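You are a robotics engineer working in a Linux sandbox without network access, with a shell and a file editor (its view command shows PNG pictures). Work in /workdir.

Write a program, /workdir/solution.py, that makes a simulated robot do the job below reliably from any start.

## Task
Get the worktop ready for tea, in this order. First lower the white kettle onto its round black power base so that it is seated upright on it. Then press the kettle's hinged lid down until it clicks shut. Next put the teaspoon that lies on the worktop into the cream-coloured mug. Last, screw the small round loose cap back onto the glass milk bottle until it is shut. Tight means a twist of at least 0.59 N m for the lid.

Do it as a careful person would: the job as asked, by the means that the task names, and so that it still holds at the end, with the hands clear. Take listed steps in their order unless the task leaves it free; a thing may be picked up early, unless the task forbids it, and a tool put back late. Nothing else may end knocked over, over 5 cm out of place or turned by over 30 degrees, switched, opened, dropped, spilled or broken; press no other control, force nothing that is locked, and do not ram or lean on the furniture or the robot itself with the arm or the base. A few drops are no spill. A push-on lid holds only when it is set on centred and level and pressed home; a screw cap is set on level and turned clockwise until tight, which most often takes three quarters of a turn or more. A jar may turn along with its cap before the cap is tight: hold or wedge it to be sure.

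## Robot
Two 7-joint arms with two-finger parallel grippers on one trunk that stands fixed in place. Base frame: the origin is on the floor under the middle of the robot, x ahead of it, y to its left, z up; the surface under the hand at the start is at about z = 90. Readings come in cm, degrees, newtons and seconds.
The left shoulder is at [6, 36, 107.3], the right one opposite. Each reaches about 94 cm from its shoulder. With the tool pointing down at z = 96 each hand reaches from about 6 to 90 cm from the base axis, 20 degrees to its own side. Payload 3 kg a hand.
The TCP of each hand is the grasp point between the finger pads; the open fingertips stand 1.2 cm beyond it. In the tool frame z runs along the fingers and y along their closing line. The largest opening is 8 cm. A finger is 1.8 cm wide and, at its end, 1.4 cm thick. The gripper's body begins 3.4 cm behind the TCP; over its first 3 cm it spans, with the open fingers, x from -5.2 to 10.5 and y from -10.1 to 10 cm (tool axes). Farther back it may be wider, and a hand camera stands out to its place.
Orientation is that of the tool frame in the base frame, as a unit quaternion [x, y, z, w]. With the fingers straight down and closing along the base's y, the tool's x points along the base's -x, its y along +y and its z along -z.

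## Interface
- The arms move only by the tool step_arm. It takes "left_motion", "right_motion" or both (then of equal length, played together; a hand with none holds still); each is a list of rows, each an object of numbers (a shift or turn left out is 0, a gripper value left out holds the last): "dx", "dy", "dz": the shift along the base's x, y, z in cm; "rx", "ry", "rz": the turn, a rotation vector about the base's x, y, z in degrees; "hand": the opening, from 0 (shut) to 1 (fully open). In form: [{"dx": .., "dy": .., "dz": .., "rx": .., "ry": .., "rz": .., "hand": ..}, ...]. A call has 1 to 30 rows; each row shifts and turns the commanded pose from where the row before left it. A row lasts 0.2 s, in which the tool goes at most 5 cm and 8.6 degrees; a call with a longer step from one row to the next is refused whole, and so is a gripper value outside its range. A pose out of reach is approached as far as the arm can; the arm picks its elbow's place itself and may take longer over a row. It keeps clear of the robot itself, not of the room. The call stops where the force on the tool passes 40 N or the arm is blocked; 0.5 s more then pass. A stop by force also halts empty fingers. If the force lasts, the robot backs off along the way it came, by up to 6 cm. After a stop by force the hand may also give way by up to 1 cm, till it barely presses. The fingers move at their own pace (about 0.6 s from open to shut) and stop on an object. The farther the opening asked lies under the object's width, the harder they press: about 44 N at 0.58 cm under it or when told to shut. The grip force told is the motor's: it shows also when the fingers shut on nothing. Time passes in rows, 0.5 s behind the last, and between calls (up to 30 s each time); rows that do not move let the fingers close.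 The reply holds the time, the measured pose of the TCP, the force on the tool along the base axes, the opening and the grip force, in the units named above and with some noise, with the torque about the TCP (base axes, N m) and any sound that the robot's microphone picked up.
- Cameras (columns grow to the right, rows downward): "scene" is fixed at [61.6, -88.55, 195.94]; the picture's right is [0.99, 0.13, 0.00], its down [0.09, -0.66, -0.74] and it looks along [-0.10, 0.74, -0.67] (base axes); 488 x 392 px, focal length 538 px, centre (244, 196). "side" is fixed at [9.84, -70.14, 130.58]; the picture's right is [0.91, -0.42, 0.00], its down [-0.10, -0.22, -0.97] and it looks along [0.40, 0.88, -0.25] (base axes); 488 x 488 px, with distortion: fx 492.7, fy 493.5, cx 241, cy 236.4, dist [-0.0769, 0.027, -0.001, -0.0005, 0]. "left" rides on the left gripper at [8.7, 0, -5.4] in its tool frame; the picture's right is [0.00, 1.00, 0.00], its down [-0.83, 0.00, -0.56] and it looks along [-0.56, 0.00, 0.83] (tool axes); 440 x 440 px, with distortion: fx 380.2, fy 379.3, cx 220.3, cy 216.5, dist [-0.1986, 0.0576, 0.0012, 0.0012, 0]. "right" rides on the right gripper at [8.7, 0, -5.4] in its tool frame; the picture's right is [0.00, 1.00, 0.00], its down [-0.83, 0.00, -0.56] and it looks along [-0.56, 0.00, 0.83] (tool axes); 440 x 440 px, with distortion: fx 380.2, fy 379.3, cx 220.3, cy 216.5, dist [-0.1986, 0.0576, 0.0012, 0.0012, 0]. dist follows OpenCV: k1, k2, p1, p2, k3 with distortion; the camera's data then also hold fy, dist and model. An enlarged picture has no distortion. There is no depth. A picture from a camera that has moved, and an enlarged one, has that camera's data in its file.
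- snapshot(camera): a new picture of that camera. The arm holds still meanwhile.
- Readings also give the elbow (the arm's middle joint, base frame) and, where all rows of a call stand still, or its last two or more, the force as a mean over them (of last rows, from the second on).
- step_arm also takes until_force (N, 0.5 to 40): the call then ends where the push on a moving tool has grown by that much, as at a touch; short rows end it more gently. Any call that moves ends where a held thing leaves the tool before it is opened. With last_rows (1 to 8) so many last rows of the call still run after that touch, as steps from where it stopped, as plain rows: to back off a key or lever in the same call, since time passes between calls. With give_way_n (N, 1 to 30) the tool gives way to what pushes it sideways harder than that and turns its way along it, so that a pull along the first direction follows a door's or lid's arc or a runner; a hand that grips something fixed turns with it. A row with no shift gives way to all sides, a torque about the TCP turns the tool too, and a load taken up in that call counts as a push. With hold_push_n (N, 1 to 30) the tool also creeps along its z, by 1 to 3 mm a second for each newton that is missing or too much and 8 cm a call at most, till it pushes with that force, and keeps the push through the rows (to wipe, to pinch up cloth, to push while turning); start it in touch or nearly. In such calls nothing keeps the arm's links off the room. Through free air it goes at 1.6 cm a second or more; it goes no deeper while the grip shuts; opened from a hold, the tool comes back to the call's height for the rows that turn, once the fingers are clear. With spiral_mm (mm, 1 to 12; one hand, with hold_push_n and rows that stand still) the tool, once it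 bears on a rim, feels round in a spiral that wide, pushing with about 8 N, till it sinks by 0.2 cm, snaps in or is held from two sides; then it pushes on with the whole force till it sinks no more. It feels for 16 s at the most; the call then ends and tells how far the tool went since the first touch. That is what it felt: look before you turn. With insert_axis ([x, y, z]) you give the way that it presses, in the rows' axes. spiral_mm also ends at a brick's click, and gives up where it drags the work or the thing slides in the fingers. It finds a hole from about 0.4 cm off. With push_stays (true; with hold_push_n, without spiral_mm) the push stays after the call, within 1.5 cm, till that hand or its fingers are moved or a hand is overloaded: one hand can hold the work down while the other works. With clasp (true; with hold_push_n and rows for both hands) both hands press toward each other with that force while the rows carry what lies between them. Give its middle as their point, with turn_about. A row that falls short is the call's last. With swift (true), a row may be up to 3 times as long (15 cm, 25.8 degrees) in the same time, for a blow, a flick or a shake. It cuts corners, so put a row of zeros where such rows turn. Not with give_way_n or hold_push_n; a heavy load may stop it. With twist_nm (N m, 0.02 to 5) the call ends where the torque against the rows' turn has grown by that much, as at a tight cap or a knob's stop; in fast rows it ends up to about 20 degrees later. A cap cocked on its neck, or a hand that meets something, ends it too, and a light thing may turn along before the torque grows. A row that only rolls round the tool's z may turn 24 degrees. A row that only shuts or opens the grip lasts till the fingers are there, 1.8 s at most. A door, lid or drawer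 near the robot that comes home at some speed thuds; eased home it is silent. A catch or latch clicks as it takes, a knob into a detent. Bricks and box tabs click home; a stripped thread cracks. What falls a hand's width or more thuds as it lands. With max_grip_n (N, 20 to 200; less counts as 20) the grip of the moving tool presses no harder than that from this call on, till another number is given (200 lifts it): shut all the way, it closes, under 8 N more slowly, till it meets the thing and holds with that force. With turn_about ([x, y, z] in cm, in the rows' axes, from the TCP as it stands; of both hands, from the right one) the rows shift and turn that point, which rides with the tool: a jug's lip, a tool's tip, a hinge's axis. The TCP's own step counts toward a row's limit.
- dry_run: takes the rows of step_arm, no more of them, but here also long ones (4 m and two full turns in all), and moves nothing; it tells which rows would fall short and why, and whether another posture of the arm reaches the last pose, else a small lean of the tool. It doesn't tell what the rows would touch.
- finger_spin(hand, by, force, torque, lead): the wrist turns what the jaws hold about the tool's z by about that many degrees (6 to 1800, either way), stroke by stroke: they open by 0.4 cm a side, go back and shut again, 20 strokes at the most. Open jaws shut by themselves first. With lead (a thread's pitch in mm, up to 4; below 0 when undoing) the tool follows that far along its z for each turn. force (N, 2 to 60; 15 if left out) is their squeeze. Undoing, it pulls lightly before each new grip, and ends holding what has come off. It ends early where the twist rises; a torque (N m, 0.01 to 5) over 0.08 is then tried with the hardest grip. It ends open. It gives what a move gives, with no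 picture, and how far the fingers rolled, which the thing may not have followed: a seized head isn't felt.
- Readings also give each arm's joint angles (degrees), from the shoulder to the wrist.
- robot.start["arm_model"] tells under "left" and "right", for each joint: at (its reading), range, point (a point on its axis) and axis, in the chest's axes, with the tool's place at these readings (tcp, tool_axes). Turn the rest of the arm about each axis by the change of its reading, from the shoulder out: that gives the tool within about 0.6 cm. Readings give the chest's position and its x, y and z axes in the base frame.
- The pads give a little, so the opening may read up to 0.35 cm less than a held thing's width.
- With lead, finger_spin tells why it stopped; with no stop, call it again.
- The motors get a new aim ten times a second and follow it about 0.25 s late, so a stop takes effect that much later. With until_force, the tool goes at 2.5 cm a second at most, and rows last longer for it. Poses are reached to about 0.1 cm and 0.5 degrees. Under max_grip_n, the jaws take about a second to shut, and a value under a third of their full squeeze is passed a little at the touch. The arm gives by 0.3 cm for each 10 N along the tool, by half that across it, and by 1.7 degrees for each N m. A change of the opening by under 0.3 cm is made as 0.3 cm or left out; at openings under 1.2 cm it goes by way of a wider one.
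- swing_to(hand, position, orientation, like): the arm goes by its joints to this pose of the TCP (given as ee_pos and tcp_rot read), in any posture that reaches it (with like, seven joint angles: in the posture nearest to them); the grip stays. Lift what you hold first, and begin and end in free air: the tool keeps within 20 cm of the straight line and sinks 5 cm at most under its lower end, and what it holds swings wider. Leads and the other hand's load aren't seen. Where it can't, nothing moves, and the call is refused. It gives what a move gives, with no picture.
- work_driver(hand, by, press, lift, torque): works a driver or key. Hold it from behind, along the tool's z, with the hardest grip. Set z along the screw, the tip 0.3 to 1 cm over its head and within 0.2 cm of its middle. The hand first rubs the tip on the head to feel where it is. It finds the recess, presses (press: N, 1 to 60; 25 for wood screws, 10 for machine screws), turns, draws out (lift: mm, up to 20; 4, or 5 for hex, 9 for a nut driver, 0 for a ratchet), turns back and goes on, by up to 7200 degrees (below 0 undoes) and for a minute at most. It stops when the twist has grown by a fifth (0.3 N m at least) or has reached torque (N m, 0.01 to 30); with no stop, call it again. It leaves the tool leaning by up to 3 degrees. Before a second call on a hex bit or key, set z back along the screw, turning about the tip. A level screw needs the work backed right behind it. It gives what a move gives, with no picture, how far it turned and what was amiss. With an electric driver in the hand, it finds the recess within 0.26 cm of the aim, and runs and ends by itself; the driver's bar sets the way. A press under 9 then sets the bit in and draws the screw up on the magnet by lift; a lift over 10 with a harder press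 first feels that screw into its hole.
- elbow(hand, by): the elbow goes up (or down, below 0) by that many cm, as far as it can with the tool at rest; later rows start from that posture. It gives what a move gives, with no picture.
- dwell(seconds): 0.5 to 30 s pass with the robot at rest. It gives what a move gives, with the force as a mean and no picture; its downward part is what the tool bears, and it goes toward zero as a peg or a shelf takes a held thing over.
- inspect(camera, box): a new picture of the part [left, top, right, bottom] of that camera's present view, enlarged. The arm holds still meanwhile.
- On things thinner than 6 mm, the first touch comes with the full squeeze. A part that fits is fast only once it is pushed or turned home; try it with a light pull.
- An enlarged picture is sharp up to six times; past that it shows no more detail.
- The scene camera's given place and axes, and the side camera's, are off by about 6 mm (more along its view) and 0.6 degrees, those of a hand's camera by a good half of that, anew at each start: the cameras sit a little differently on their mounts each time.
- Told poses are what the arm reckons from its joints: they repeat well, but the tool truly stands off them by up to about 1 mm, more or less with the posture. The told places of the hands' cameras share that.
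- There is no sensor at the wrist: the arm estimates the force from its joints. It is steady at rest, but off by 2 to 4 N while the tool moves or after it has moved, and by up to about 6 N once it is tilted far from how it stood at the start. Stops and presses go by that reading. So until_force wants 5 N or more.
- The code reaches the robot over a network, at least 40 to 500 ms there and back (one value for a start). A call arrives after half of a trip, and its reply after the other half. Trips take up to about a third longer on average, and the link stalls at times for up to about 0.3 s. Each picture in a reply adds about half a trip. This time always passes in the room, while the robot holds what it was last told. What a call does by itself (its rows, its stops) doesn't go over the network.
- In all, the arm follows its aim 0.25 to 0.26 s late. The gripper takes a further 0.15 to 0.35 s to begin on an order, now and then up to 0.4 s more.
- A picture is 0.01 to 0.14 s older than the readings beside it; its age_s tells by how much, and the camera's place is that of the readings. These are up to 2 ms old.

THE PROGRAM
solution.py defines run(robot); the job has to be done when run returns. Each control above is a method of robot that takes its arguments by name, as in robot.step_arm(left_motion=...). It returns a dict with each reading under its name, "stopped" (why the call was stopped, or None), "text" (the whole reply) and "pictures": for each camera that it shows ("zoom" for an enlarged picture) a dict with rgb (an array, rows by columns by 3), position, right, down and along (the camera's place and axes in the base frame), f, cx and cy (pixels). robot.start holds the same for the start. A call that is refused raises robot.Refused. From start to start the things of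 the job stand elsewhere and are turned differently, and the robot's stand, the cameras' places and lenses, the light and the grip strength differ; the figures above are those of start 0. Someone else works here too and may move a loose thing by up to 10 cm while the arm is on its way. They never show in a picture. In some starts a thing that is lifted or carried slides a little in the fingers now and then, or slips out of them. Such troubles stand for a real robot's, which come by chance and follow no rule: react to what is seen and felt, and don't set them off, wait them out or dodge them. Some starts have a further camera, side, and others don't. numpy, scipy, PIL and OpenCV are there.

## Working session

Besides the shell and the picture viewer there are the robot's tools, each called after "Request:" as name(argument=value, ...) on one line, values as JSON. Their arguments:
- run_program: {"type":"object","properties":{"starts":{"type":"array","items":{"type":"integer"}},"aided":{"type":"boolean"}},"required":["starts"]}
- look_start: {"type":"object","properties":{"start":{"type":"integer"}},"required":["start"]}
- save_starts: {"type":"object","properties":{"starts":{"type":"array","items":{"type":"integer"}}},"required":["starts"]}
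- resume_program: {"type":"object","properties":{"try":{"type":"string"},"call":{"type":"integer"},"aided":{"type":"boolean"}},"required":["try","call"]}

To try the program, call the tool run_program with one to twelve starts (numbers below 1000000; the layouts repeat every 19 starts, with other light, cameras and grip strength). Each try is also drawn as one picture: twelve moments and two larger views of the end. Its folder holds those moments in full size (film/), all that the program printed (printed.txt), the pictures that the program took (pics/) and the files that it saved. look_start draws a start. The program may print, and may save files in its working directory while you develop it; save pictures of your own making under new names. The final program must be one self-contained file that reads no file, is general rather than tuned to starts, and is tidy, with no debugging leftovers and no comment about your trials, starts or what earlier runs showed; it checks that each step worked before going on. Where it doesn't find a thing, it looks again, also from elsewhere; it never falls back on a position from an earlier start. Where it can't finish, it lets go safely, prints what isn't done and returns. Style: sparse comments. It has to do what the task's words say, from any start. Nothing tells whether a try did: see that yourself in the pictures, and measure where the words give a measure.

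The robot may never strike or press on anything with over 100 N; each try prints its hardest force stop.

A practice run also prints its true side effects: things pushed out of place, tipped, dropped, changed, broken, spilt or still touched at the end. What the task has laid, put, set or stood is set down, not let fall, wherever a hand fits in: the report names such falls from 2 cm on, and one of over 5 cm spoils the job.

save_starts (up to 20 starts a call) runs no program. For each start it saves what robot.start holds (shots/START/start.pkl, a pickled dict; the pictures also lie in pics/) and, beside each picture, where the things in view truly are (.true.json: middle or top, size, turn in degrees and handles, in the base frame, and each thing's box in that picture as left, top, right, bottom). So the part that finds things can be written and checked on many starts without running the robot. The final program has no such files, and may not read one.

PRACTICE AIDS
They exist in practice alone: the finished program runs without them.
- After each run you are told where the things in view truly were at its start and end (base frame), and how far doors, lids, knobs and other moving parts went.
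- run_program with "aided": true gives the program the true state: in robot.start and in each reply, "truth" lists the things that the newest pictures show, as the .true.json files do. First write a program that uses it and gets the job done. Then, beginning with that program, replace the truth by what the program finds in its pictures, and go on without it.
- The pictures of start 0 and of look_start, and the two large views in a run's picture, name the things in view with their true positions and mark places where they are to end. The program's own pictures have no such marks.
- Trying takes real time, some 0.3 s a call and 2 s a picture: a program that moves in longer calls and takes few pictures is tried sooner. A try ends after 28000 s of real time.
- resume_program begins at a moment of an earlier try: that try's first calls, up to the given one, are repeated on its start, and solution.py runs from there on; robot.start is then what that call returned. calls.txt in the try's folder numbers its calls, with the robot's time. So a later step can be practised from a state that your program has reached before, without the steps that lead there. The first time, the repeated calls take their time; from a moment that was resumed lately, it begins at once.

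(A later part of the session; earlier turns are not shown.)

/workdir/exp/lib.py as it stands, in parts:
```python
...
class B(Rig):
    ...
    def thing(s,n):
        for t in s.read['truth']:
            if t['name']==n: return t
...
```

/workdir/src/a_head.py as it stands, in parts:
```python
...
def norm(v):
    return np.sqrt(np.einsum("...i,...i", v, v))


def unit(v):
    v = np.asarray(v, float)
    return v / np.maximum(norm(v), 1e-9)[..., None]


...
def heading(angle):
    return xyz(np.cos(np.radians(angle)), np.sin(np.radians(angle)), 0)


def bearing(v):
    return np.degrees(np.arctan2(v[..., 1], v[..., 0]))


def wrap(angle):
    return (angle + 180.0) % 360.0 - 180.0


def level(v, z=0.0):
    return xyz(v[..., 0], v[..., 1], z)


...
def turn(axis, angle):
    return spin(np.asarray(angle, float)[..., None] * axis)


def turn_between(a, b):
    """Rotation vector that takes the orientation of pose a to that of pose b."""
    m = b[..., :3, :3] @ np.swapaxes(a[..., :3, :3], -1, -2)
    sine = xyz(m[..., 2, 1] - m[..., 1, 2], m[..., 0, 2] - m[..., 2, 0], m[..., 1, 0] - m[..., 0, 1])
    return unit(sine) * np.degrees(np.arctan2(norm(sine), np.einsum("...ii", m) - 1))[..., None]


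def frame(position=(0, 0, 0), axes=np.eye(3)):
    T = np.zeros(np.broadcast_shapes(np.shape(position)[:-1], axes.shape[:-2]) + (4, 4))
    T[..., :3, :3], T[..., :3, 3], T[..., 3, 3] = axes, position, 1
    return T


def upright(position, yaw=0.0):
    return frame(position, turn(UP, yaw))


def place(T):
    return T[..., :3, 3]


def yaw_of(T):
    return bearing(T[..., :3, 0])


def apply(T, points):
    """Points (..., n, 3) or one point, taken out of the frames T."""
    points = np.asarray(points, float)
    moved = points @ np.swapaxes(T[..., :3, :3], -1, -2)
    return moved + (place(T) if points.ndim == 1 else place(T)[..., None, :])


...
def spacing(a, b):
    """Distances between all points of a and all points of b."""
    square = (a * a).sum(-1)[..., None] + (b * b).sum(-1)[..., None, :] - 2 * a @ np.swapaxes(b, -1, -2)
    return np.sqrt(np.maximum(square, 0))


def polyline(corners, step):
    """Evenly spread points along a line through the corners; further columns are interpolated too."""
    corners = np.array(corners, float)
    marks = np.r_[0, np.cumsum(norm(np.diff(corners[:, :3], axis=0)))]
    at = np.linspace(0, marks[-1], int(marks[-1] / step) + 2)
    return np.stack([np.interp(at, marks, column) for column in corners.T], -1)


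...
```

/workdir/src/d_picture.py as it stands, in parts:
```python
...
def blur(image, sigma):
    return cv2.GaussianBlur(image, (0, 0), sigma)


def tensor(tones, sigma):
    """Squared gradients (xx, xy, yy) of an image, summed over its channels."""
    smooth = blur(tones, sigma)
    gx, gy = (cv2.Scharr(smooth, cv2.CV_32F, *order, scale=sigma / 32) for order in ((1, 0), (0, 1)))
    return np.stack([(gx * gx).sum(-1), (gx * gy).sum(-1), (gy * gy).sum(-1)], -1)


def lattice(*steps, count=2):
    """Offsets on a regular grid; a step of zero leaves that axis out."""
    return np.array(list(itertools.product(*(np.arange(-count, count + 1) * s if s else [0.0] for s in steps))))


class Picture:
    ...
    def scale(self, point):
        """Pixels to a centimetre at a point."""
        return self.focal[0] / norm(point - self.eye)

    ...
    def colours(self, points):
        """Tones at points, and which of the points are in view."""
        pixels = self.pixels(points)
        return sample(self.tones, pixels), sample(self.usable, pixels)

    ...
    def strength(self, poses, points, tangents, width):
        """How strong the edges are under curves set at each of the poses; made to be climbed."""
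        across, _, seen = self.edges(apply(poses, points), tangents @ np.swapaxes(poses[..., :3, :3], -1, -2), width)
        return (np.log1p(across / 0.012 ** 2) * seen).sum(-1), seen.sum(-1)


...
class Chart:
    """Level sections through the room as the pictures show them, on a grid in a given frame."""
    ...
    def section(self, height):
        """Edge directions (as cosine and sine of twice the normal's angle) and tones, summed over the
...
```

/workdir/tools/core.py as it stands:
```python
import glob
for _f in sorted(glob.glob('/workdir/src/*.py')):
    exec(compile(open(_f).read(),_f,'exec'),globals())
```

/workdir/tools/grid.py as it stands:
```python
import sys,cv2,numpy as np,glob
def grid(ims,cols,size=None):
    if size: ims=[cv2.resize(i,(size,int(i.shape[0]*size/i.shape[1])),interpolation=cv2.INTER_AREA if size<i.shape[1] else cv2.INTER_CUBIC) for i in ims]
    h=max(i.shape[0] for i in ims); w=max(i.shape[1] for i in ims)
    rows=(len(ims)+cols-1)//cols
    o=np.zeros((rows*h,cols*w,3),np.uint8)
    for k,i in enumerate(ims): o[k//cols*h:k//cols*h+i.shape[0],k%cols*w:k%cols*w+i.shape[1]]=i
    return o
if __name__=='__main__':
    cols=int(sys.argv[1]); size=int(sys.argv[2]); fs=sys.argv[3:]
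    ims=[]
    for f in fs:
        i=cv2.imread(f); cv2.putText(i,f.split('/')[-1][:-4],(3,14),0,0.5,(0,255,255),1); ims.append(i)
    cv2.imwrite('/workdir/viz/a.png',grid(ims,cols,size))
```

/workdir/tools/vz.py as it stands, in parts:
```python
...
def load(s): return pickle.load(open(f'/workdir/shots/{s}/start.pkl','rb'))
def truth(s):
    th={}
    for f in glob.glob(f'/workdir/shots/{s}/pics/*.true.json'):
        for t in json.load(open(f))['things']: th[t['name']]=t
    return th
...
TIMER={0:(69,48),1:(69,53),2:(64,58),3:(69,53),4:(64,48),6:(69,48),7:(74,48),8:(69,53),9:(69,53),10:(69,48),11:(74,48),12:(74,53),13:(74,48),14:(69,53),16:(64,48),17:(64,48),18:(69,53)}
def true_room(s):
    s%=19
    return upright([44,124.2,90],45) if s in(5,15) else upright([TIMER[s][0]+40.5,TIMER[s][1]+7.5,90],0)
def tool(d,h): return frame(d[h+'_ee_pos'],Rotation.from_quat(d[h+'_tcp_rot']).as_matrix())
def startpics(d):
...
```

View /workdir/viz/a.png

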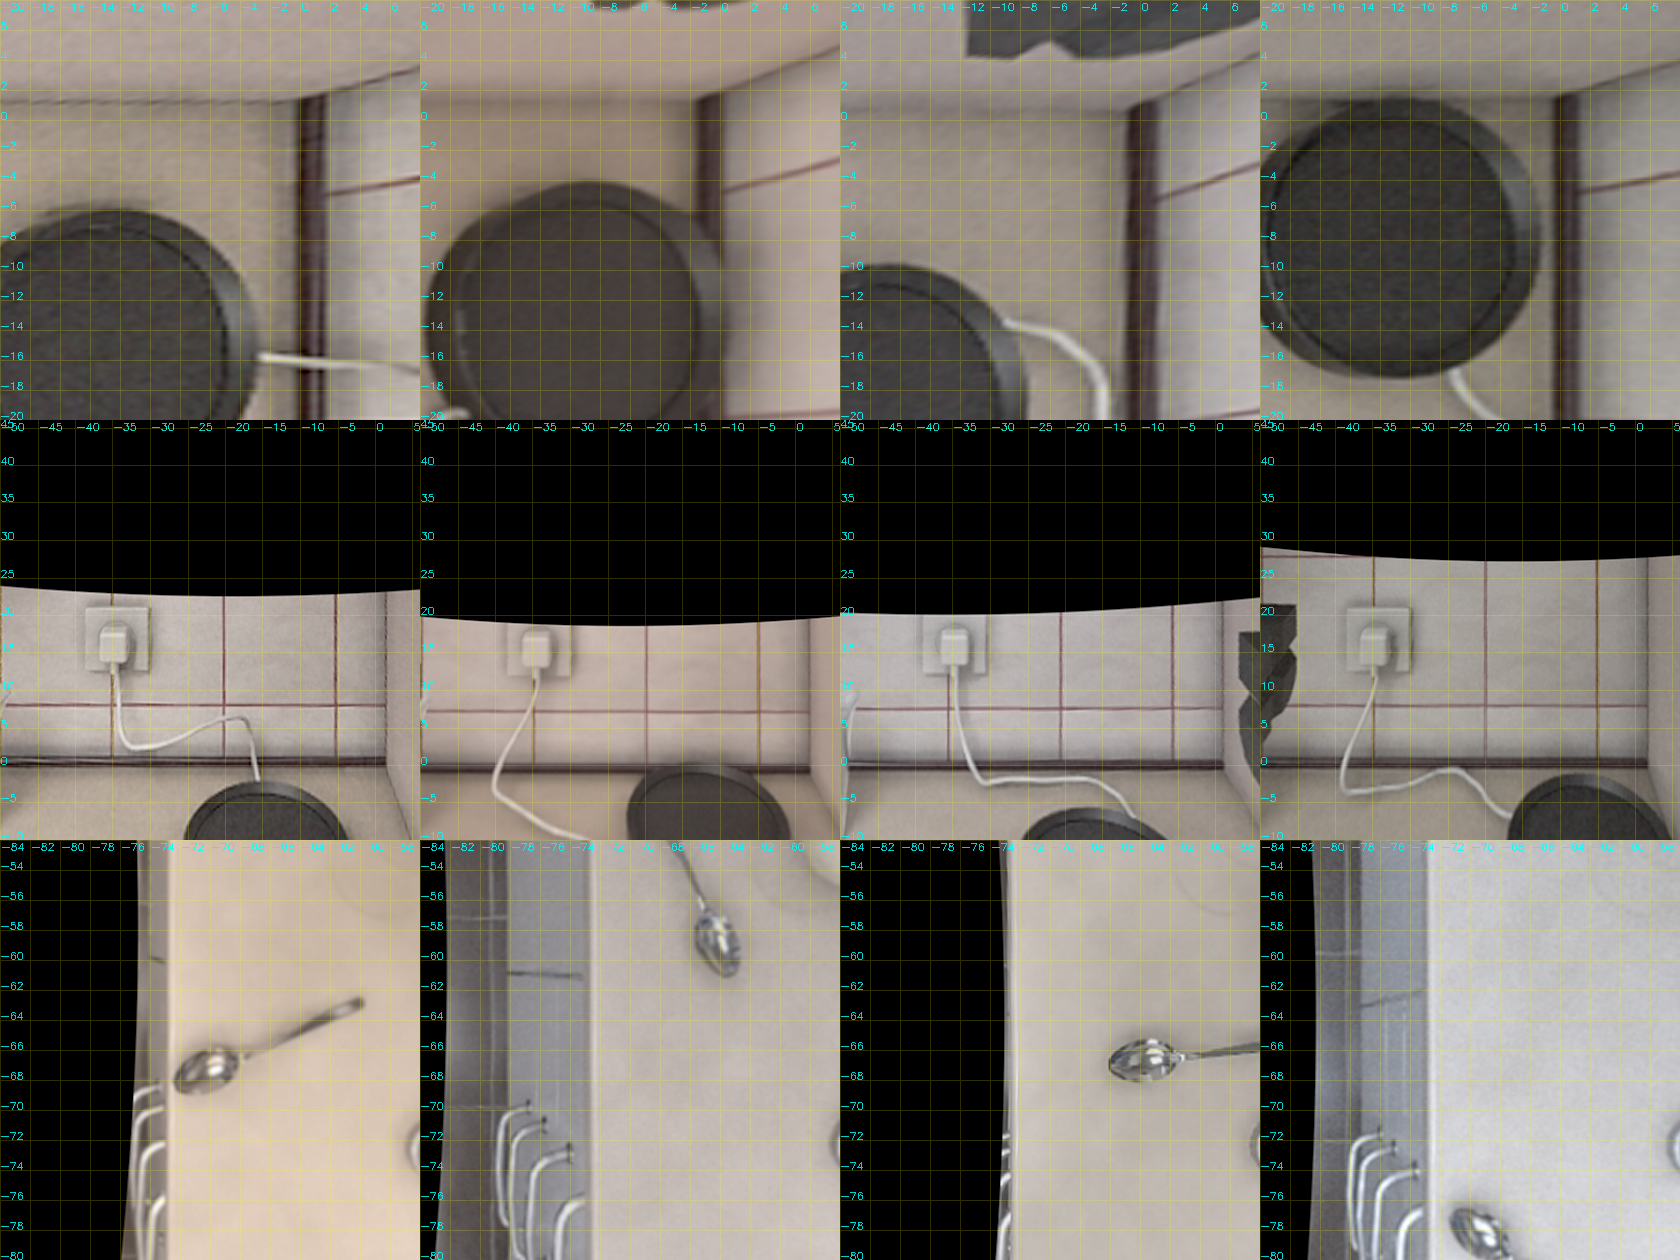

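```bash
cd /workdir; cat > src/b_arm.py <<'EOF'


# ---------------------------------------------------------------- the arms

# Balls (joint, x, y, z, radius) that cover the right arm at zero readings, from its shoulder.
LINK_BALLS = np.array([
    (1, 0, -7.5, 0, 6.0), (1, 0, -2, -6, 6.5), (1, 0, 0, -14, 6.5), (1, 0, 0, -24, 8.0),
    (2, 0, 7.5, 0, 6.0), (2, 0, 3, 6, 6.5), (2, 0, 0, 13, 6.2), (2, 0, 0, 19, 6.2),
    (3, 1, 1, 25, 6.2), (3, 5, 3.5, 29, 6.0), (3, 8.2, 6, 31.6, 5.8),
    (4, 8.2, -6, 31.6, 5.8), (4, 8.2, 0, 31.6, 5.8), (4, 4, -3.5, 35, 6.0), (4, 0.3, -0.5, 40, 6.2),
    (5, 0, 0.5, 47, 6.2), (5, 0, 5, 52, 4.8), (5, 0, 7.7, 57, 3.8), (5, 0, 8.7, 62.5, 4.0),
    (5, 0, 8.2, 70, 5.2), (5, 0, 3, 70, 5.5),
    (6, 0, -1, 70, 5.2), (6, -8.8, 0, 66, 5.0), (6, -7.5, 0, 71, 5.4), (7, -8.8, 0, 77, 4.8)], float)
# Balls (x, y, z, radius) in the tool frame: hand body, wrist buttons, camera and its mount.
HAND_BALLS = np.array(
    [(0, y, -5.6, 2.2) for y in np.linspace(-8.2, 8.2, 7)]
    + [(0, y, -8.0, 3.0) for y in np.linspace(-7.6, 7.6, 5)]
    + [(0, 6.2, -12.2, 3.0), (0, -6.2, -12.2, 3.0), (9.0, 0, -5.8, 2.0), (6.0, 0, -7.8, 1.4)]
    + [(-4.0, y, z, 1.5) for y in (-1.0, 1.0) for z in (-5.6, -7.6)], float)
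LINKS, BODY = len(LINK_BALLS), len(LINK_BALLS) + len(HAND_BALLS)
REST = np.array([0.0, -32.0, 0.0, 105.0, 0.0, 100.0, 0.0])


def finger_balls(opening):
    return np.array([(0, s * (opening / 2 + y), z, r) for s in (-1, 1)
                     for y, z, r in ((0.7, 0.3, 1.0), (1.2, -2.0, 1.4))], float)


class Arm:
    """Kinematics of one arm, for many postures at once."""

    def __init__(self, model, chest, mirrored):
        self.low, self.high = np.array(model["range"], float).T
        self.axes = unit(model["axis"])
        self.points = np.array(model["point"], float) + chest
        self.shoulder = self.points[0].copy()
        tcp = frame(np.array(model["tcp"]) + chest, Rotation.from_matrix(np.array(model["tool_axes"]).T).as_matrix())
        links = self.links(-np.array(model["at"], float)[None])[0]
        self.axes = np.einsum("jab,jb->ja", links[:, :3, :3], self.axes)
        self.points = np.array([apply(T, p) for T, p in zip(links, self.points)])
        self.tcp = links[6] @ tcp
        self.ball_link = LINK_BALLS[:, 0].astype(int) - 1
        self.ball_place = LINK_BALLS[:, 1:4] * [1, -1 if mirrored else 1, 1] + self.shoulder

    def links(self, q):
        K = np.cross(np.eye(3), self.axes[:, None, :])
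        twist = frame(-(K @ self.points[..., None])[..., 0], K)
        twist[:, 3, 3] = 0
        a = np.radians(q)[..., None, None]
        T = np.eye(4) + np.sin(a) * twist + (1 - np.cos(a)) * (twist @ twist)
        for j in range(1, 7):
            T[:, j] = T[:, j - 1] @ T[:, j]
        return T

    def pose(self, q):
        return self.links(np.reshape(q, (-1, 7)))[:, 6].reshape(np.shape(q)[:-1] + (4, 4)) @ self.tcp

    def solve(self, goals, q, rounds=30, damping=0.05):
        """Damped least squares from the postures q; gives the postures and which of them arrived."""
        q, busy = np.array(q, float), np.arange(len(q))
        for _ in range(rounds):
            links = self.links(q[busy])
            tool = links[:, 6] @ self.tcp
            miss = np.c_[(place(goals[busy]) - place(tool)) / 30, np.radians(turn_between(tool, goals[busy]))]
            far = norm(miss) > 1.5e-3
            busy, links, tool, miss = busy[far], links[far], tool[far], miss[far]
            if not len(busy):
                break
            axes = (links[..., :3, :3] @ self.axes[..., None])[..., 0]
            points = (links[..., :3, :3] @ self.points[..., None])[..., 0] + place(links)
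            Jt = np.concatenate([np.cross(axes, place(tool)[:, None] - points) / 30, axes], -1)
            miss *= np.minimum(1, 0.6 / norm(miss))[:, None]
            step = Jt @ np.linalg.solve(Jt.transpose(0, 2, 1) @ Jt + damping ** 2 * np.eye(6), miss[..., None])
            q[busy] = np.clip(q[busy] + np.degrees(step[..., 0]), self.low, self.high)
        return q, ~np.isin(np.arange(len(q)), busy)

    def seeds(self, count):
        return RNG.uniform([-100, -60, -100, 30, -150, 0, self.low[6]],
                           [100, 80, 100, 160, 150, 160, self.high[6]], (count, 7))

    def slack(self, q):
        return np.minimum(q - self.low, self.high - q).min(-1)

    def balls(self, q, riding):
        """Centres (posture, ball, xyz) and radii of the links' balls, then of those riding on the tool."""
        links = self.links(q)
        own = links[:, self.ball_link]
        centres = (own[..., :3, :3] @ self.ball_place[..., None])[..., 0] + place(own)
        return (np.concatenate([centres, apply(links[:, 6] @ self.tcp, riding[:, :3])], 1),
                np.r_[LINK_BALLS[:, 4], riding[:, 3]])


# ---------------------------------------------------------------- obstacles and path planning

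class Solid:
    """Boxes (three ranges), upright cylinders (x, y, radius, low, high) and balls (x, y, z, radius)."""

    def __init__(self, boxes=(), cylinders=(), balls=()):
        self.boxes = np.array(boxes, float).reshape(-1, 3, 2)
        self.cylinders = np.array(cylinders, float).reshape(-1, 5)
        self.balls = np.array(balls, float).reshape(-1, 4)
        hoops = [np.c_[[x, y, z] + (r - 1) * heading(np.arange(0, 360, 25)), np.ones(15)]
                 for x, y, r, low, high in self.cylinders for z in np.arange(low + 1, high, 3.0)]
        self.shell = np.vstack(hoops + [self.balls])
        corners = np.vstack([self.boxes[..., 0], self.boxes[..., 1], self.shell[:, :3] - self.shell[:, 3:] - 3,
                             self.shell[:, :3] + self.shell[:, 3:] + 3])
        self.bounds = corners.min(0) - 12, corners.max(0) + 12

    def distance(self, points):
        """Distance of points from the surface, negative inside; only near ones are told exactly."""
        result = np.full(points.shape[:-1], 20.0)
        near = ((points > self.bounds[0]) & (points < self.bounds[1])).all(-1)
        points, best = points[near], result[near]
        for box in self.boxes:
            out = np.abs(points - box.mean(1)) - (box[:, 1] - box[:, 0]) / 2
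            best = np.minimum(best, norm(np.maximum(out, 0)) + np.minimum(out.max(-1, initial=-99), 0))
        for x, y, radius, low, high in self.cylinders:
            side = np.hypot(points[:, 0] - x, points[:, 1] - y) - radius
            end = np.abs(points[:, 2] - (low + high) / 2) - (high - low) / 2
            best = np.minimum(best, np.hypot(side.clip(0), end.clip(0)) + np.minimum(np.maximum(side, end), 0))
        if len(self.balls):
            best = np.minimum(best, (spacing(points, self.balls[:, :3]) - self.balls[:, 3]).min(-1))
        result[near] = best
        return result


def distance_to(placed, points):
    """Distance of points from the nearest of some solids, each given as (pose, solid)."""
    return np.min([solid.distance(apply(inv(pose), points)) for pose, solid in placed], 0)


Plan = namedtuple("Plan", "index posture clearance")
Task = namedtuple("Task", "solid poses")


class Space:
    """The room that one arm, its hand and a small load have among the obstacles and over the worktop."""

    def __init__(self, arm, obstacles, worktop, opening, load=()):
        self.arm, self.obstacles, self.worktop = arm, obstacles, worktop
        self.riding = np.vstack([HAND_BALLS, finger_balls(opening), np.reshape(load, (-1, 4))])

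    def gaps(self, centres, radii, body, task):
        """Least gap of balls; at a task only the first so many keep off the worktop and its thing."""
        least = (distance_to(self.obstacles, centres) - radii).min(-1)
        if task is not None:
            centres, radii = centres[..., :body, :], radii[:body]
            least = np.minimum(least, (task.solid.distance(apply(inv(task.poses), centres)) - radii).min(-1) + 0.5)
        return np.minimum(least, (distance_to([self.worktop], centres) - radii).min(-1))

    def clearance(self, q, task=None):
        """Least gap for each posture; the arm's links count with an extra margin."""
        centres, radii = self.arm.balls(q.reshape(-1, 7), self.riding)
        padded = radii + (np.arange(len(radii)) < LINKS)
        least = self.gaps(centres[:, 4:].reshape(q.shape[:-1] + (-1, 3)), padded[4:], BODY - 4, task)
        for near, far, margin in ((slice(0, 8), slice(19, None), 1.5), (slice(8, 19), slice(LINKS, None), -1.0)):
            own = spacing(centres[:, near], centres[:, far]) - radii[near, None] - radii[far]
            least = np.minimum(least, own.min((1, 2)).reshape(least.shape) - margin)
        return least

    def sift(self, paths, task=None, start=None, merit=0.0, near=None, tries=500, need=0.4):
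        """Ranks tool paths (path, step) that the arm can follow, from the posture start or from any.

        A task gives the solid that is handled and its pose at every step."""
        merit = np.broadcast_to(merit, len(paths))

        def part(index):
            return task and Task(task.solid, np.broadcast_to(task.poses, paths.shape)[index])

        gap = self.gaps(apply(paths, self.riding[:, :3]), self.riding[:, 3], len(HAND_BALLS), part(slice(None)))
        reached = norm(place(paths) - self.arm.shoulder).max(1) < 100
        index = np.flatnonzero((gap.min(1) > need) & reached)
        if not len(index):
            return []
        if start is None:
            index = np.resize(index, tries)
            q, fine = self.arm.solve(paths[index, 0], self.arm.seeds(tries))
            index, q = index[fine], q[fine]
        else:
            q = np.tile(start, (len(index), 1))
        track, stride = np.zeros((len(q), 0, 7)), np.zeros(len(q))
        for step in range(paths.shape[1]):
            new, fine = self.arm.solve(paths[index, step], q, rounds=7, damping=0.02)
            stride = np.maximum(stride, np.abs(new - q).max(1, initial=0))
            fine &= (stride < 28) & (self.arm.slack(new) > (3 if start is None else 1))
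            track = np.concatenate([track, new[:, None]], 1)[fine]
            index, q, stride = index[fine], new[fine], stride[fine]
        if not len(index):
            return []
        gap = self.clearance(track, part(index))
        score = (np.minimum(gap.min(1), 3) + 0.3 * np.minimum(gap, 4).mean(1) + merit[index] - 0.05 * stride
                 + 0.12 * np.minimum(self.arm.slack(track).min(1), 18))
        if near is not None:
            score -= 0.008 * norm(track[:, 0] - near)
        return [Plan(index[i], track[i, 0], gap[i].min()) for i in np.argsort(-score) if gap[i].min() > need]

    def route(self, start, goal, margin=2.5, rounds=700):
        """Postures from start to goal, joined by straight joint moves (bidirectional RRT), or None."""
        ends = self.clearance(np.array([start, goal])) - 0.15

        def free(a, b):
            q = np.linspace(a, b, int(np.abs(b - a).max() / 2.0) + 2)
            need = np.minimum(ends[0] + 0.08 * norm(q - start), ends[1] + 0.08 * norm(q - goal))
            return (self.clearance(q) >= np.minimum(need, margin)).all()

        def grow(tree, target):
            nodes, parents = tree
            i = int(np.argmin(norm(np.array(nodes) - target)))
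            way = target - nodes[i]
            new = nodes[i] + way * min(1.0, RNG.uniform(15, 70) / max(norm(way), 1e-6))
            if not free(nodes[i], new):
                return None
            nodes.append(new)
            parents.append(i)
            return new

        def branch(tree):
            i, out = len(tree[0]) - 1, []
            while i >= 0:
                out.append(tree[0][i])
                i = tree[1][i]
            return out

        if free(start, goal):
            return [start, goal]
        trees = [([start], [-1]), ([goal], [-1])]
        for k in range(rounds):
            target = start + RNG.uniform() * (goal - start) + RNG.normal(0, 30 + 0.1 * k, 7)
            reached = new = grow(trees[k % 2], np.clip(target, self.arm.low + 4, self.arm.high - 4))
            while reached is not None:
                reached = grow(trees[1 - k % 2], new)
                if reached is not None and norm(reached - new) < 1e-6:
                    return self.shorten(branch(trees[0])[::-1] + branch(trees[1])[1:], free)
        return None

    @staticmethod
    def shorten(path, free):
        for _ in range(30):
            if len(path) < 3:
                break
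            i, j = np.sort(RNG.choice(len(path) - 1, 2, replace=False))
            a, b = (path[k] + RNG.uniform() * (path[k + 1] - path[k]) for k in (i, j))
            if free(a, b):
                path = path[:i + 1] + [a, b] + path[j + 1:]
        out, i = [path[0]], 0
        while i < len(path) - 1:
            i = next(j for j in range(len(path) - 1, i, -1) if j == i + 1 or free(path[i], path[j]))
            out.append(path[i])
        return out
EOF
cat > src/e_things.py <<'EOF'


# ---------------------------------------------------------------- what the things look like

ALL, NEAR, FAR = (0, 1), (1, 0), (-1, 0)


def arc(radius, z, facing=ALL, start=0, stop=360):
    """Rows (point, tangent, normal) of a level ring; it shows where the normal faces the eye."""
    radial = heading(np.arange(start, stop, np.clip(25 / radius, 5, 10)))
    return np.c_[radius * radial + z * UP, np.cross(UP, radial), facing[0] * radial + facing[1] * UP]


def stroke(corners, step=0.5):
    points = polyline(corners, step)
    return np.c_[points, unit(np.gradient(points, axis=0)), np.zeros_like(points)]


def disc(radius, z, centre=(0, 0)):
    return np.vstack([[*centre, z] + r * radius * heading(np.arange(0, 360, step)) for r, step in ((0.5, 60), (1, 30))])


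class Outline:
    """Fixed curves, and the contours of round walls (radius, z) and of tubes (x, y, z, radius)."""

    def __init__(self, curves, walls=(), tubes=()):
        self.curves = np.vstack(curves)
        self.walls = [stroke([(r, 0, z) for r, z in wall], 0.6) for wall in walls]
        self.tubes = [polyline(tube, 0.6) for tube in tubes]

    def trace(self, eye):
        """Points and tangents of the edges that an eye at this place sees."""
        points, tangents, normals = np.split(self.curves, 3, 1)
        shown = ((eye - points) * normals).sum(-1) >= 0
        parts = [(points[shown], tangents[shown])]
        for wall, side in itertools.product(self.walls, (-1, 1)):
            radius, z, slope = wall[:, 0], wall[:, 2], wall[:, 3] / wall[:, 5]
            cosine = (radius + slope * (eye[2] - z)) / norm(eye[:2])
            radial = heading(bearing(eye) + side * np.degrees(np.arccos(cosine.clip(-1, 1))))
            shown = np.abs(cosine) < 0.95
            parts.append((level(radius[:, None] * radial, z)[shown], unit(slope[:, None] * radial + UP)[shown]))
        for tube, side in itertools.product(self.tubes, (-1, 1)):
            along, sight = unit(np.gradient(tube[:, :3], axis=0)), unit(tube[:, :3] - eye)
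            across = np.cross(along, sight)
            shown = norm(across) > 0.45
            parts.append(((tube[:, :3] + side * tube[:, 3:] * unit(across))[shown], along[shown]))
        return [np.vstack(column) for column in zip(*parts)]


# A tint says how the tones of some points differ from the worktop's: weights, and the least sum.
Tint = namedtuple("Tint", "points weights least")
DARK, BLUE, RED, YELLOW = (-1, 0, 0), (0, -0.5, 1), (0, 1, 0), (0, -1.2, -1.5)

# A kind of thing, in a frame at the middle of its foot. Its key is a level curve to search for.
Kind = namedtuple("Kind", "solid outline key tint turns least")


def lid_frame(angle):
    """The kettle lid's frame, at the middle of its underside, when it stands open by the angle."""
    return frame((6.1, 0, 19.9), turn(LEFT, angle)) @ frame((-6.1, 0, 0))


def kettle_kind(lid_angle):
    handle = [(6.6, 0, 17.9), (9.8, 0, 18.1), (11.4, 0, 17.3), (12.3, 0, 15.5), (12.8, 0, 7), (11.5, 0, 4.6), (8, 0, 3.7)]
    handle = np.c_[handle, np.full(len(handle), 1.15)]
    lid = lid_frame(lid_angle)
    plate = apply(lid, np.vstack([disc(5.0, 0.3), disc(2.0, 0.5), [KNOB - 0.8 * UP]]))
    brim = arc(5.9, 0, (0, 0), 20, 130), arc(5.9, 0, (0, 0), 230, 340)
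    brim = [np.c_[apply(lid, part[:, :3]), part[:, 3:6] @ lid[:3, :3].T, part[:, 6:]] for part in brim]
    rim = [arc(6.05, 19.5, ALL, 25, 140), arc(6.05, 19.5, ALL, 220, 335)]
    switch = [(*(r * heading(-60))[:2], 2.3, 1.5) for r in (9.3, 11.3)]
    solid = Solid(cylinders=[(0, 0, 7.9, 0, 6), (0, 0, 7.4, 6, 12), (0, 0, 6.8, 12, 19.7)],
                  balls=[*polyline(handle, 1.6), *np.c_[plate, np.full(len(plate), 1.3)], *switch, (-6.8, 0, 18.6, 1.3)])
    outline = Outline(brim + rim * (lid_angle > 45) + [arc(7.8, 0, (1, 0.09)), arc(7.8, 1.3, (1, 0.09))],
                      [[(7.75, 1.5), (6.05, 19)]], [handle])
    dark = np.vstack([polyline(handle, 1.5)[1:-1, :3], apply(lid, disc(4.5, 0.3))])
    return Kind(solid, outline, arc(6.05, 19.5 + 0.4 * (lid_angle < 45)), Tint(dark, DARK, 0.55), True, 0.4)


def mug_kind(with_spoon):
    handle = [(4.2, 0, 8.0, 0.55), (6.0, 0, 8.1, 0.55), (7.1, 0, 6.8, 0.55), (7.0, 0, 4.8, 0.55), (4.2, 0, 2.3, 0.55)]
    solid = Solid(cylinders=[(0, 0, 4.0, 0, 9.6)] + [(0, 0, 5.5, 9.5, 14.5)] * with_spoon,
                  balls=polyline(handle, 1.2) + [0, 0, 0, 0.4])
    outline = Outline([arc(3.9, 9.4), arc(3.5, 9.4), arc(3.8, 0.2, NEAR)], [[(3.9, 0.8), (3.9, 9)]], [handle])
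    return Kind(solid, outline, arc(3.7, 9.5), Tint(disc(3.0, 8.5), YELLOW, 0.08), True, 0.35)


def spoon_kind():
    half = [(-7.0, 0.25, 0.2), (-6.3, 0.48, 0.2), (-3, 0.38, 0.55), (0, 0.25, 1.05), (1.9, 0.25, 1.3), (2.6, 0.75, 1.2),
            (3.4, 1.25, 1.1), (4.4, 1.45, 1.0), (5.5, 1.25, 1.0), (6.5, 0.7, 1.0), (7.0, 0.0, 1.0)]
    edges = [stroke(np.array(half) * [1, side, 1], 0.35) for side in (-1, 1)]
    solid = Solid(balls=[(x, 0, 0.7, 0.7) for x in range(-6, 3)] + [(4.5, 0, 0.7, 1.5), (6, 0, 0.7, 1.1)])
    return Kind(solid, Outline(edges), np.vstack(edges), None, True, 0.5)


def basin_kind():
    corners = [(8.5 * x, 10.2 * y) for x, y in ((1, 1), (-1, 1), (-1, -1), (1, -1))]
    rim = np.vstack([[x, y, 14.2] + 8 * heading(np.linspace(0, 90, 6) + 90 * k) for k, (x, y) in enumerate(corners)])
    rim = stroke(np.vstack([rim, rim[:1]]), 1.0)
    solid = Solid([[(-16.5, 16.5), (-10.2, 10.2), (0, 14.5)], [(-8.5, 8.5), (-18.2, 18.2), (0, 14.5)]],
                  [(x, y, 8, 0, 14.5) for x, y in corners])
    return Kind(solid, Outline([rim]), rim, Tint(rim[::3, :3] * [0.95, 0.95, 1], BLUE, 0.5), False, 0.3)


KNOB = np.array([-1.3, 0, 2.6])
KINDS = {
    "kettle": kettle_kind(82),
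    "base": Kind(Solid(cylinders=[(0, 0, 9.1, 0, 2.4)]), Outline([arc(8.85, 2.35, FAR), arc(9.05, 0.1, NEAR)]),
                 arc(9.0, 1.5), Tint(disc(7.5, 1.8), DARK, 0.6), False, 0.45),
    "mug": mug_kind(False),
    "spoon": spoon_kind(),
    "bottle": Kind(Solid(cylinders=[(0, 0, 3.6, 0, 10), (0, 0, 3.0, 10, 14), (0, 0, 2.3, 14, 19.2)]),
                   Outline([arc(1.85, 18.7), arc(2.05, 17.3), arc(2.5, 13), arc(3.5, 0.2, NEAR)],
                           [[(3.6, 0.8), (3.6, 8), (2.6, 13), (1.85, 16.7)]]),
                   arc(1.95, 18.2), Tint(disc(1.8, 11), (0.2, -0.5, 1), 0.03), False, 0.35),
    "cap": Kind(Solid(cylinders=[(0, 0, 2.2, 0, 1.2)]), Outline([arc(2.15, 1.15, FAR), arc(2.2, 0.05, NEAR)]),
                arc(2.2, 0.7), Tint(disc(1.7, 1.2), BLUE, 0.08), False, 0.5),
    "timer": Kind(Solid(cylinders=[(0, 0, 3.3, 0, 6.2)]), Outline([arc(3.1, 5.3)]),
                  arc(3.1, 5.3), Tint(disc(2.2, 5.9), RED, 0.5), False, 0.3),
    "basin": basin_kind(),
}

# The room's frame lies on the worktop in the corner, with x toward the back wall and y toward the left one.
DEPTH = 72.6
FURNITURE = Solid([
    [(0, 50), (-300, 50), (-90, 200)], [(-300, 50), (0, 50), (-90, 200)],           # walls
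    [(-33, 0), (-170, -55), (52, 200)], [(-29, 0), (-170, -55), (50, 200)],         # cupboard and its light
    [(-38, 0), (-170, -86), (56, 200)], [(-21, 0), (-62, 0), (58, 200)],            # its handles, shelf
    [(-10, 0), (-62, 0), (41, 200)], [(-4.5, 0), (-42, -32), (10, 22)],             # brackets, socket
    [(-22, 0), (-80, -46), (0, 17)], [(-52, 0), (-170, -110), (0, 16)]])            # crockery, draining rack
WORKTOP = Solid([[(-DEPTH - 1, 0), (-300, 0), (-90, 1.9)], [(-300, 0), (-300, 0), (-90, -8)]])
ROOM_EDGES = Outline([stroke(ends, 2.0) for ends in (
    [(-DEPTH, -105, 0), (-DEPTH, 0, 0), (-1, 0, 0)], [(-0.5, -50, 0), (-0.5, 0, 0)], [(0, -50, 0.9), (0, 0, 0.9)],
    [(0, 0, 1), (0, 0, 35)])])
EOF
cat > src/f_find.py <<'EOF'


# ---------------------------------------------------------------- finding things

def alignment(picture, poses, points, tangents, width):
    """Sum of how well the picture's edges run along curves set at the poses, and the count of points in view."""
    across, along, seen = picture.edges(apply(poses, points), tangents @ np.swapaxes(poses[..., :3, :3], -1, -2), width)
    return (((across - 3 * along) / (across + 3 * along + 0.012 ** 2)).clip(-0.3) * seen).sum(-1), seen.sum(-1)


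def in_sight(points, eye, placed, depth=0.5):
    """Which points are not hidden from the eye by the solids."""
    steps = np.minimum(np.r_[1:10:1.0, 10:45:1.8][:, None, None], norm(eye - points)[:, None])
    return distance_to(placed, points + steps * unit(eye - points)).min(0) > -depth


def traced(picture, outline, pose, placed):
    points, tangents = outline.trace(apply(inv(pose), picture.eye))
    shown = in_sight(apply(pose, points), picture.eye, placed) if placed else slice(None)
    return points[shown], tangents[shown]


def settle(pictures, outline, pose, placed, reach, arm=0.0):
    """Slides an outline over its level until it fits; with a lever arm it may turn as well."""
    for step in reach / 2.0 ** np.arange(1, 6):
        offsets = lattice(step, step, arm and np.degrees(step / arm))
        trials, score = pose @ upright(level(offsets), offsets[:, 2]), np.zeros(len(offsets))
        for picture in pictures:
            total, seen = picture.strength(trials, *traced(picture, outline, pose, placed),
                                           step * picture.scale(place(pose)))
            score += total / (seen + 5) * seen.mean()
        pose = trials[np.argmax(score - 1e-6 * norm(offsets))]
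    return pose


def find_room(pictures):
    """The room's frame, from the worktop's front edge, the dark strip at its back and the left wall's foot."""
    angles, backs = np.meshgrid(np.arange(-70, 70.1, 1.0), np.arange(80, 150, 0.7))
    poses = upright(TOP * UP, angles.ravel()) @ frame(xyz(backs.ravel(), 0, 0))
    y = np.arange(-50, 50, 3.0)
    score = 0
    for picture in pictures:
        score += 0.6 * alignment(picture, poses, xyz(-DEPTH - 0.3, y, 0), np.tile(LEFT, (len(y), 1)), 2.2)[0]
        (top, a), (strip, _), (wall, b) = (picture.colours(apply(poses, xyz(x, y, z)))
                                           for x, z in ((-2.5, 0), (-0.3, 0.4), (0, 2.8)))
        score += 3 * (np.clip((np.minimum(top, wall) - strip)[..., 0] / 0.5 - 0.6, 0, 1) * a * b).sum(-1)
    poses = poses[np.argmax(score)] @ frame(xyz(0, np.arange(45, 110, 0.4), 0))
    corner = stroke([(-DEPTH, 0, 0), (0, 0, 0), (0, 0, 40)], 2.0)
    score = sum(alignment(picture, poses, corner[:, :3], corner[:, 3:6], 1.4)[0] for picture in pictures)
    return poses[np.argmax(score)]


def worktop_tone(picture, room):
    tones, seen = picture.colours(apply(room, lattice(3, 5, 0, count=11) + [-37, -56, 0]))
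    tones = tones[seen > 0.9]
    if len(tones) < 6:
        return np.median(picture.tones, (0, 1))
    return np.median(tones[tones[:, 0] >= np.percentile(tones[:, 0], 30)], 0)


def tinted(pictures, tint, poses, room):
    """The share of a tint's points that show it, for each pose."""
    total, count = 0, 0
    for picture in pictures:
        tones, seen = picture.colours(apply(poses, tint.points))
        excess = (tones - worktop_tone(picture, room)) @ np.array(tint.weights, float) / tint.least
        total, count = total + (np.clip(excess - 0.5, 0, 1) * seen).sum(-1), count + seen.sum(-1)
    return total / (count + 2)


def candidates(chart, kind, count):
    """Poses at which the kind's key curve fits the chart best."""
    field, _, views = chart.section(float(kind.key[:, 2].mean().round(1)))
    flat = kind.tint is None
    best, best_yaw = np.full(views.shape, -1.0), np.zeros(views.shape)
    half = int(norm(kind.key[:, :2]).max() * chart.density) + 3
    for yaw in np.arange(0, 360, 4 if flat else 360):
        cells = np.round(kind.key[:, :3] @ turn(UP, yaw).T * chart.density).astype(int) + half
        double = -heading(2 * (bearing(kind.key[:, 3:6]) + yaw))
        kernel = np.zeros((2 * half + 1, 2 * half + 1, 3), np.float32)
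        np.add.at(kernel, (cells[:, 1], cells[:, 0]), level(double, 1) / len(cells))
        maps = [cv2.filter2D(image, -1, blur(kernel[..., k], 0.8), borderType=cv2.BORDER_CONSTANT)
                for k, image in enumerate((field[..., 0], field[..., 1], views))]
        score = (maps[0] + maps[1]) / (maps[2] + 0.6)
        best_yaw[score > best] = yaw
        best = np.maximum(best, score)
    rows, columns = np.nonzero((best == ndimage.maximum_filter(best, 9)) & (best > 0.03))
    order = np.argsort(-best[rows, columns])[:count]
    cells = rows[order], columns[order]
    return chart.pose @ upright(xyz(chart.x[cells], chart.y[cells], 0), best_yaw[cells]), best[cells]


def best_turn(pictures, kind, pose, room):
    poses = pose @ upright((0, 0, 0), np.arange(0, 360, 5.0))
    score = np.zeros(len(poses))
    for picture, (k, trial) in itertools.product(pictures, enumerate(poses)):
        edges = traced(picture, kind.outline, trial, [(trial, kind.solid)])
        total, seen = alignment(picture, trial, *edges, 0.3 * picture.scale(place(pose)))
        score[k] += total - 0.25 * seen
    return poses[np.argmax(score + 60 * len(pictures) * tinted(pictures, kind.tint, poses, room))]


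def likeness(pictures, kind, pose, room, others):
    """How surely the pictures show a thing of this kind at the pose, up to 1."""
    total, count = 0, 0
    for picture in pictures:
        edges = traced(picture, kind.outline, pose, others + [(pose, kind.solid)])
        fit, seen = alignment(picture, pose, *edges, 0.08 * picture.scale(place(pose)))
        total, count = total + fit, count + seen
    colour = 1 if kind.tint is None else min(1, 0.3 + tinted(pictures, kind.tint, pose, room))
    return colour * total / (count + 0.3 * len(kind.key))


def fit(pictures, kind, pose, others, reach):
    return settle(pictures, kind.outline, pose, others + [(pose, kind.solid)], reach, 7.0 * kind.turns)


def find(chart, kind, room, others):
    """The likeliest pose of a kind of thing on the chart, and its likeness."""
    poses, scores = candidates(chart, kind, 30)
    if not len(poses):
        return None, 0.0
    if kind.tint is not None and not kind.turns:
        scores = scores * (0.2 + tinted(chart.pictures, kind.tint, poses, room))
    found = []
    for pose in poses[np.argsort(-scores)[:4]]:
        if kind.turns and kind.tint is not None:
            pose = best_turn(chart.pictures, kind, pose, room)
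        pose = fit(chart.pictures, kind, pose, others, 0.8)
        found.append((pose, likeness(chart.pictures, kind, pose, room, others)))
    return max(found, key=lambda pair: pair[1])
EOF
python3 - <<'EOF'
s=open('/workdir/src/d_picture.py').read()
s=s.replace('''    """Squared gradients (xx, xy, yy) of an image, summed over its channels."""
    smooth = blur(tones, sigma)
''','''    """Squared gradients (xx, xy, yy) of an image without its soft shading, summed over the channels."""
    smooth = blur(tones, sigma) - blur(tones, 3 * sigma)
''')
open('/workdir/src/d_picture.py','w').write(s)
s=open('/workdir/tools/vz.py').read()
s=s.replace("return upright([44,124.2,90],45) if s in(5,15) else upright([TIMER[s][0]+40.5,TIMER[s][1]+7.5,90],0)","return (upright([44,124.2,90],45) if s in(5,15) else upright([TIMER[s][0]+40.5,TIMER[s][1]+7.5,90],0))@frame([0,1.4,0])")
s+='''
NAMES={'kettle':'kettle','base':'kettle base','mug':'mug','spoon':'teaspoon','bottle':'glass milk bottle','cap':'lid','timer':'kitchen timer'}
def true_poses(th,room=None):
    out={}
    for n,k in NAMES.items():
        if k not in th: continue
        t=th[k]; c=np.array(t.get('centre',t.get('top')),float); y=t.get('yaw',0)
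        c[2]=t['foot_top_z'][0] if 'foot_top_z' in t else c[2]-1.7
        out[n]=upright(c-{'kettle':3.1,'mug':1.9}.get(n,0)*heading(y),y)
    if room is not None:
        out.setdefault('cap',room@frame([-54.5,-73.9,0])); out.setdefault('timer',room@frame([-40.5,-8.9,0])); out['basin']=room@frame([-28,-93.2,0])
    return out
'''
open('/workdir/tools/vz.py','w').write(s)
EOF
mv src/c_rig.py old/c_rig.py; cat > /tmp/t1.py <<'EOF'
import sys; sys.path.insert(0,'/workdir/tools')
from vz import *
for s in range(20):
    d=load(s); t0=time.time(); P=startpics(d); R=find_room(P); E0=inv(true_room(s))@R; R=settle(P[:2],ROOM_EDGES,R,[],2.4,60); E=inv(true_room(s))@R
    print(s,'room',place(E0)[:2],yaw_of(E0).round(1),place(E)[:2],yaw_of(E).round(1),end=' ')
    tp=true_poses(truth(s),true_room(s)); ch=Chart(P[:2],R,(-DEPTH-8,6),(-120,6),4)
    print('%.1f'%(time.time()-t0))
    for n,k in KINDS.items():
        t0=time.time(); pose,q=find(ch,k,R,[])
        e=norm(place(pose)-place(tp[n])) if pose is not None else 99
        print('   %s %.2f e%.2f y%.0f%s'%(n,q,e,wrap(yaw_of(pose)-yaw_of(tp[n]))*k.turns,' XXX' if e>2 else ''),end=' |')
    print()
EOF
time python3 /tmp/t1.py
```

```text
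0 room [-0.38  0.41] 1.0 [-0.01  0.02] 0.1 1.0
   kettle 0.08 e20.07 y74 XXX |   base 0.65 e0.13 y-0 |   mug 0.68 e0.14 y-0 |   spoon 0.50 e38.75 y-172 XXX |   bottle 0.48 e0.14 y-0 |   cap 0.61 e0.05 y0 |   timer 0.73 e0.37 y0 |   basin 0.49 e1.06 y0 |
1 room [-0.8 -0.1] 0.0 [-0.28 -0.84] -0.5 1.0
   kettle 0.63 e0.43 y-0 |   base 0.62 e0.60 y0 |   mug 0.58 e0.36 y-0 |   spoon 0.57 e88.56 y116 XXX |   bottle 0.35 e0.35 y0 |   cap 0.53 e0.33 y0 |   timer 0.71 e0.54 y-0 |   basin 0.44 e0.86 y-0 |
2 room [0.7 0.5] 0.0 [-0.03  0.33] 0.4 0.9
   kettle 0.04 e41.41 y-179 XXX |   base 0.66 e0.38 y0 |   mug 0.68 e0.20 y2 |   spoon 0.45 e28.09 y128 XXX |   bottle 0.45 e0.33 y-0 |   cap 0.53 e0.22 y0 |   timer 0.71 e0.33 y0 |   basin 0.43 e2.19 y0 XXX |
3 room [0.6 0.3] 0.0 [-0.44  0.35] 0.4 0.9
   kettle 0.65 e0.21 y1 |   base 0.63 e0.50 y-0 |   mug 0.67 e0.15 y-0 |   spoon 0.57 e72.20 y145 XXX |   bottle 0.37 e0.32 y0 |   cap 0.52 e0.19 y0 |   timer 0.73 e0.49 y0 |   basin 0.42 e1.03 y0 |
4 room [ 0.7 -0.3] 0.0 [ 0.19 -0.55] -0.3 0.9
   kettle 0.04 e53.96 y-71 XXX |   base 0.72 e0.37 y0 |   mug 0.73 e0.06 y0 |   spoon 0.43 e29.67 y63 XXX |   bottle 0.49 e0.15 y0 |   cap 0.58 e0.13 y-0 |   timer 0.69 e0.32 y0 |   basin 0.48 e1.03 y-0 |
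5 room [0.26 0.09] -0.0 [ 0.49 -1.48] -0.1 0.9
   kettle 0.53 e0.28 y2 |   base 0.42 e0.45 y0 |   mug 0.15 e44.00 y-4 XXX |   spoon 0.42 e59.21 y-60 XXX |   bottle 0.46 e0.42 y-0 |   cap 0.61 e1.31 y-0 |   timer 0.13 e1.14 y-0 |   basin 0.33 e4.65 y-0 XXX |
6 room [-0.38  0.41] 1.0 [-0.31  0.09] 0.1 0.9
   kettle 0.61 e0.32 y1 |   base 0.69 e0.15 y0 |   mug 0.62 e0.12 y-1 |   spoon 0.66 e75.02 y-111 XXX |   bottle 0.41 e0.02 y0 |   cap 0.57 e0.41 y0 |   timer 0.65 e0.20 y0 |   basin 0.39 e0.51 y0 |
7 room [-0.48  0.1 ] 1.0 [-1.02  1.6 ] 1.5 0.9
   kettle 0.57 e0.12 y0 |   base 0.63 e0.38 y0 |   mug 0.68 e0.19 y-76 |   spoon 0.58 e79.90 y-98 XXX |   bottle 0.47 e0.09 y-0 |   cap 0.39 e0.21 y0 |   timer 0.71 e0.07 y0 |   basin 0.42 e1.88 y0 |
8 room [-0.1 -0.1] 0.0 [0.05 0.65] 0.0 0.9
   kettle 0.58 e0.20 y0 |   base 0.61 e0.38 y0 |   mug 0.57 e0.17 y0 |   spoon 0.55 e50.09 y96 XXX |   bottle 0.35 e0.08 y0 |   cap 0.51 e0.24 y0 |   timer 0.65 e0.30 y0 |   basin 0.49 e1.09 y0 |
9 room [ 0.98 -1.22] -1.0 [-0.35 -0.22] 0.3 0.9
   kettle 0.65 e0.15 y-1 |   base 0.64 e0.35 y0 |   mug 0.61 e0.31 y128 |   spoon 0.62 e69.40 y159 XXX |   bottle 0.09 e6.16 y0 XXX |   cap 0.58 e0.26 y0 |   timer 0.71 e0.24 y0 |   basin 0.49 e1.20 y0 |
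10 room [ 0.6 -0.3] 0.0 [ 0.44 -0.06] 0.1 0.9
   kettle 0.46 e0.20 y-1 |   base 0.53 e0.66 y0 |   mug 0.67 e0.15 y-1 |   spoon 0.47 e38.87 y15 XXX |   bottle 0.44 e0.18 y0 |   cap 0.45 e0.19 y0 |   timer 0.14 e0.23 y0 |   basin 0.40 e0.88 y0 |
11 room [ 0.8 -0.7] -1.0 [-0.98 -0.01] 0.4 0.9
   kettle 0.54 e0.13 y2 |   base 0.68 e0.77 y0 |   mug 0.65 e0.30 y0 |   spoon 0.47 e18.48 y8 XXX |   bottle 0.39 e0.17 y0 |   cap 0.50 e0.22 y0 |   timer 0.46 e0.63 y0 |   basin 0.48 e2.16 y0 XXX |
12 room [-0.59  1.5 ] 1.0 [-0.26 -0.15] -0.0 0.8
   kettle 0.59 e0.14 y-1 |   base 0.61 e0.53 y0 |   mug 0.63 e0.41 y-0 |   spoon 0.47 e28.81 y-99 XXX |   bottle 0.33 e0.12 y-0 |   cap 0.53 e0.19 y0 |   timer 0.72 e0.52 y-0 |   basin 0.50 e1.12 y-0 |
13 room [-0.2 -0.3] 0.0 [ 0.33 -1.19] -0.4 0.9
   kettle 0.65 e0.43 y-0 |   base 0.48 e31.24 y-0 XXX |   mug 0.41 e0.68 y-9 |   spoon 0.33 e35.25 y126 XXX |   bottle 0.26 e0.46 y0 |   cap 0.57 e0.36 y-0 |   timer 0.38 e0.79 y-0 |   basin 0.47 e0.69 y-0 |
14 room [-0.47  0.21] 1.0 [-0.01 -0.11] 0.1 0.9
   kettle 0.24 e0.76 y10 |   base 0.69 e0.18 y0 |   mug 0.66 e0.17 y0 |   spoon 0.62 e59.07 y-110 XXX |   bottle 0.52 e0.19 y-0 |   cap 0.56 e0.09 y0 |   timer 0.73 e0.36 y0 |   basin 0.48 e1.22 y0 |
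15 room [ 0.26 -1.51] -0.0 [ 0.34 -0.83] 0.1 0.9
   kettle 0.67 e0.41 y1 |   base 0.56 e0.65 y-0 |   mug 0.57 e0.48 y1 |   spoon 0.59 e75.70 y97 XXX |   bottle 0.39 e0.16 y-0 |   cap 0.52 e1.20 y0 |   timer 0.70 e0.87 y0 |   basin 0.39 e1.96 y0 |
16 room [ 0.43 -0.46] 1.0 [0.64 0.19] 0.6 0.9
   kettle 0.53 e0.33 y-1 |   base 0.66 e0.43 y-0 |   mug 0.71 e0.51 y-2 |   spoon 0.61 e72.66 y85 XXX |   bottle 0.09 e4.58 y0 XXX |   cap 0.52 e0.56 y0 |   timer 0.47 e0.03 y0 |   basin 0.35 e0.77 y0 |
17 room [-0.98  0.32] 1.0 [-1.21  0.17] 0.4 0.9
   kettle 0.37 e0.94 y4 |   base 0.53 e1.02 y-0 |   mug 0.59 e0.51 y0 |   spoon 0.56 e66.98 y45 XXX |   bottle 0.08 e40.28 y0 XXX |   cap 0.57 e0.51 y0 |   timer 0.72 e0.79 y0 |   basin 0.40 e0.73 y0 |
18 room [ 0.6 -0.1] 0.0 [1.07 0.66] 0.9 0.9
   kettle 0.61 e0.41 y0 |   base 0.64 e0.95 y-0 |   mug 0.44 e0.52 y113 |   spoon 0.61 e44.48 y45 XXX |   bottle 0.42 e0.29 y-0 |   cap 0.56 e0.45 y0 |   timer 0.72 e0.30 y0 |   basin 0.42 e0.83 y0 |
19 room [-0.1  0.1] 0.0 [-0.15  0.15] 0.3 0.9
   kettle 0.09 e20.71 y70 XXX |   base 0.65 e0.22 y-0 |   mug 0.28 e67.34 y-99 XXX |   spoon 0.53 e36.50 y7 XXX |   bottle 0.47 e0.55 y-0 |   cap 0.55 e0.46 y0 |   timer 0.71 e0.36 y0 |   basin 0.41 e0.59 y0 |
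real	1m58.836s
user	2m36.288s
sys	0m2.367s
```

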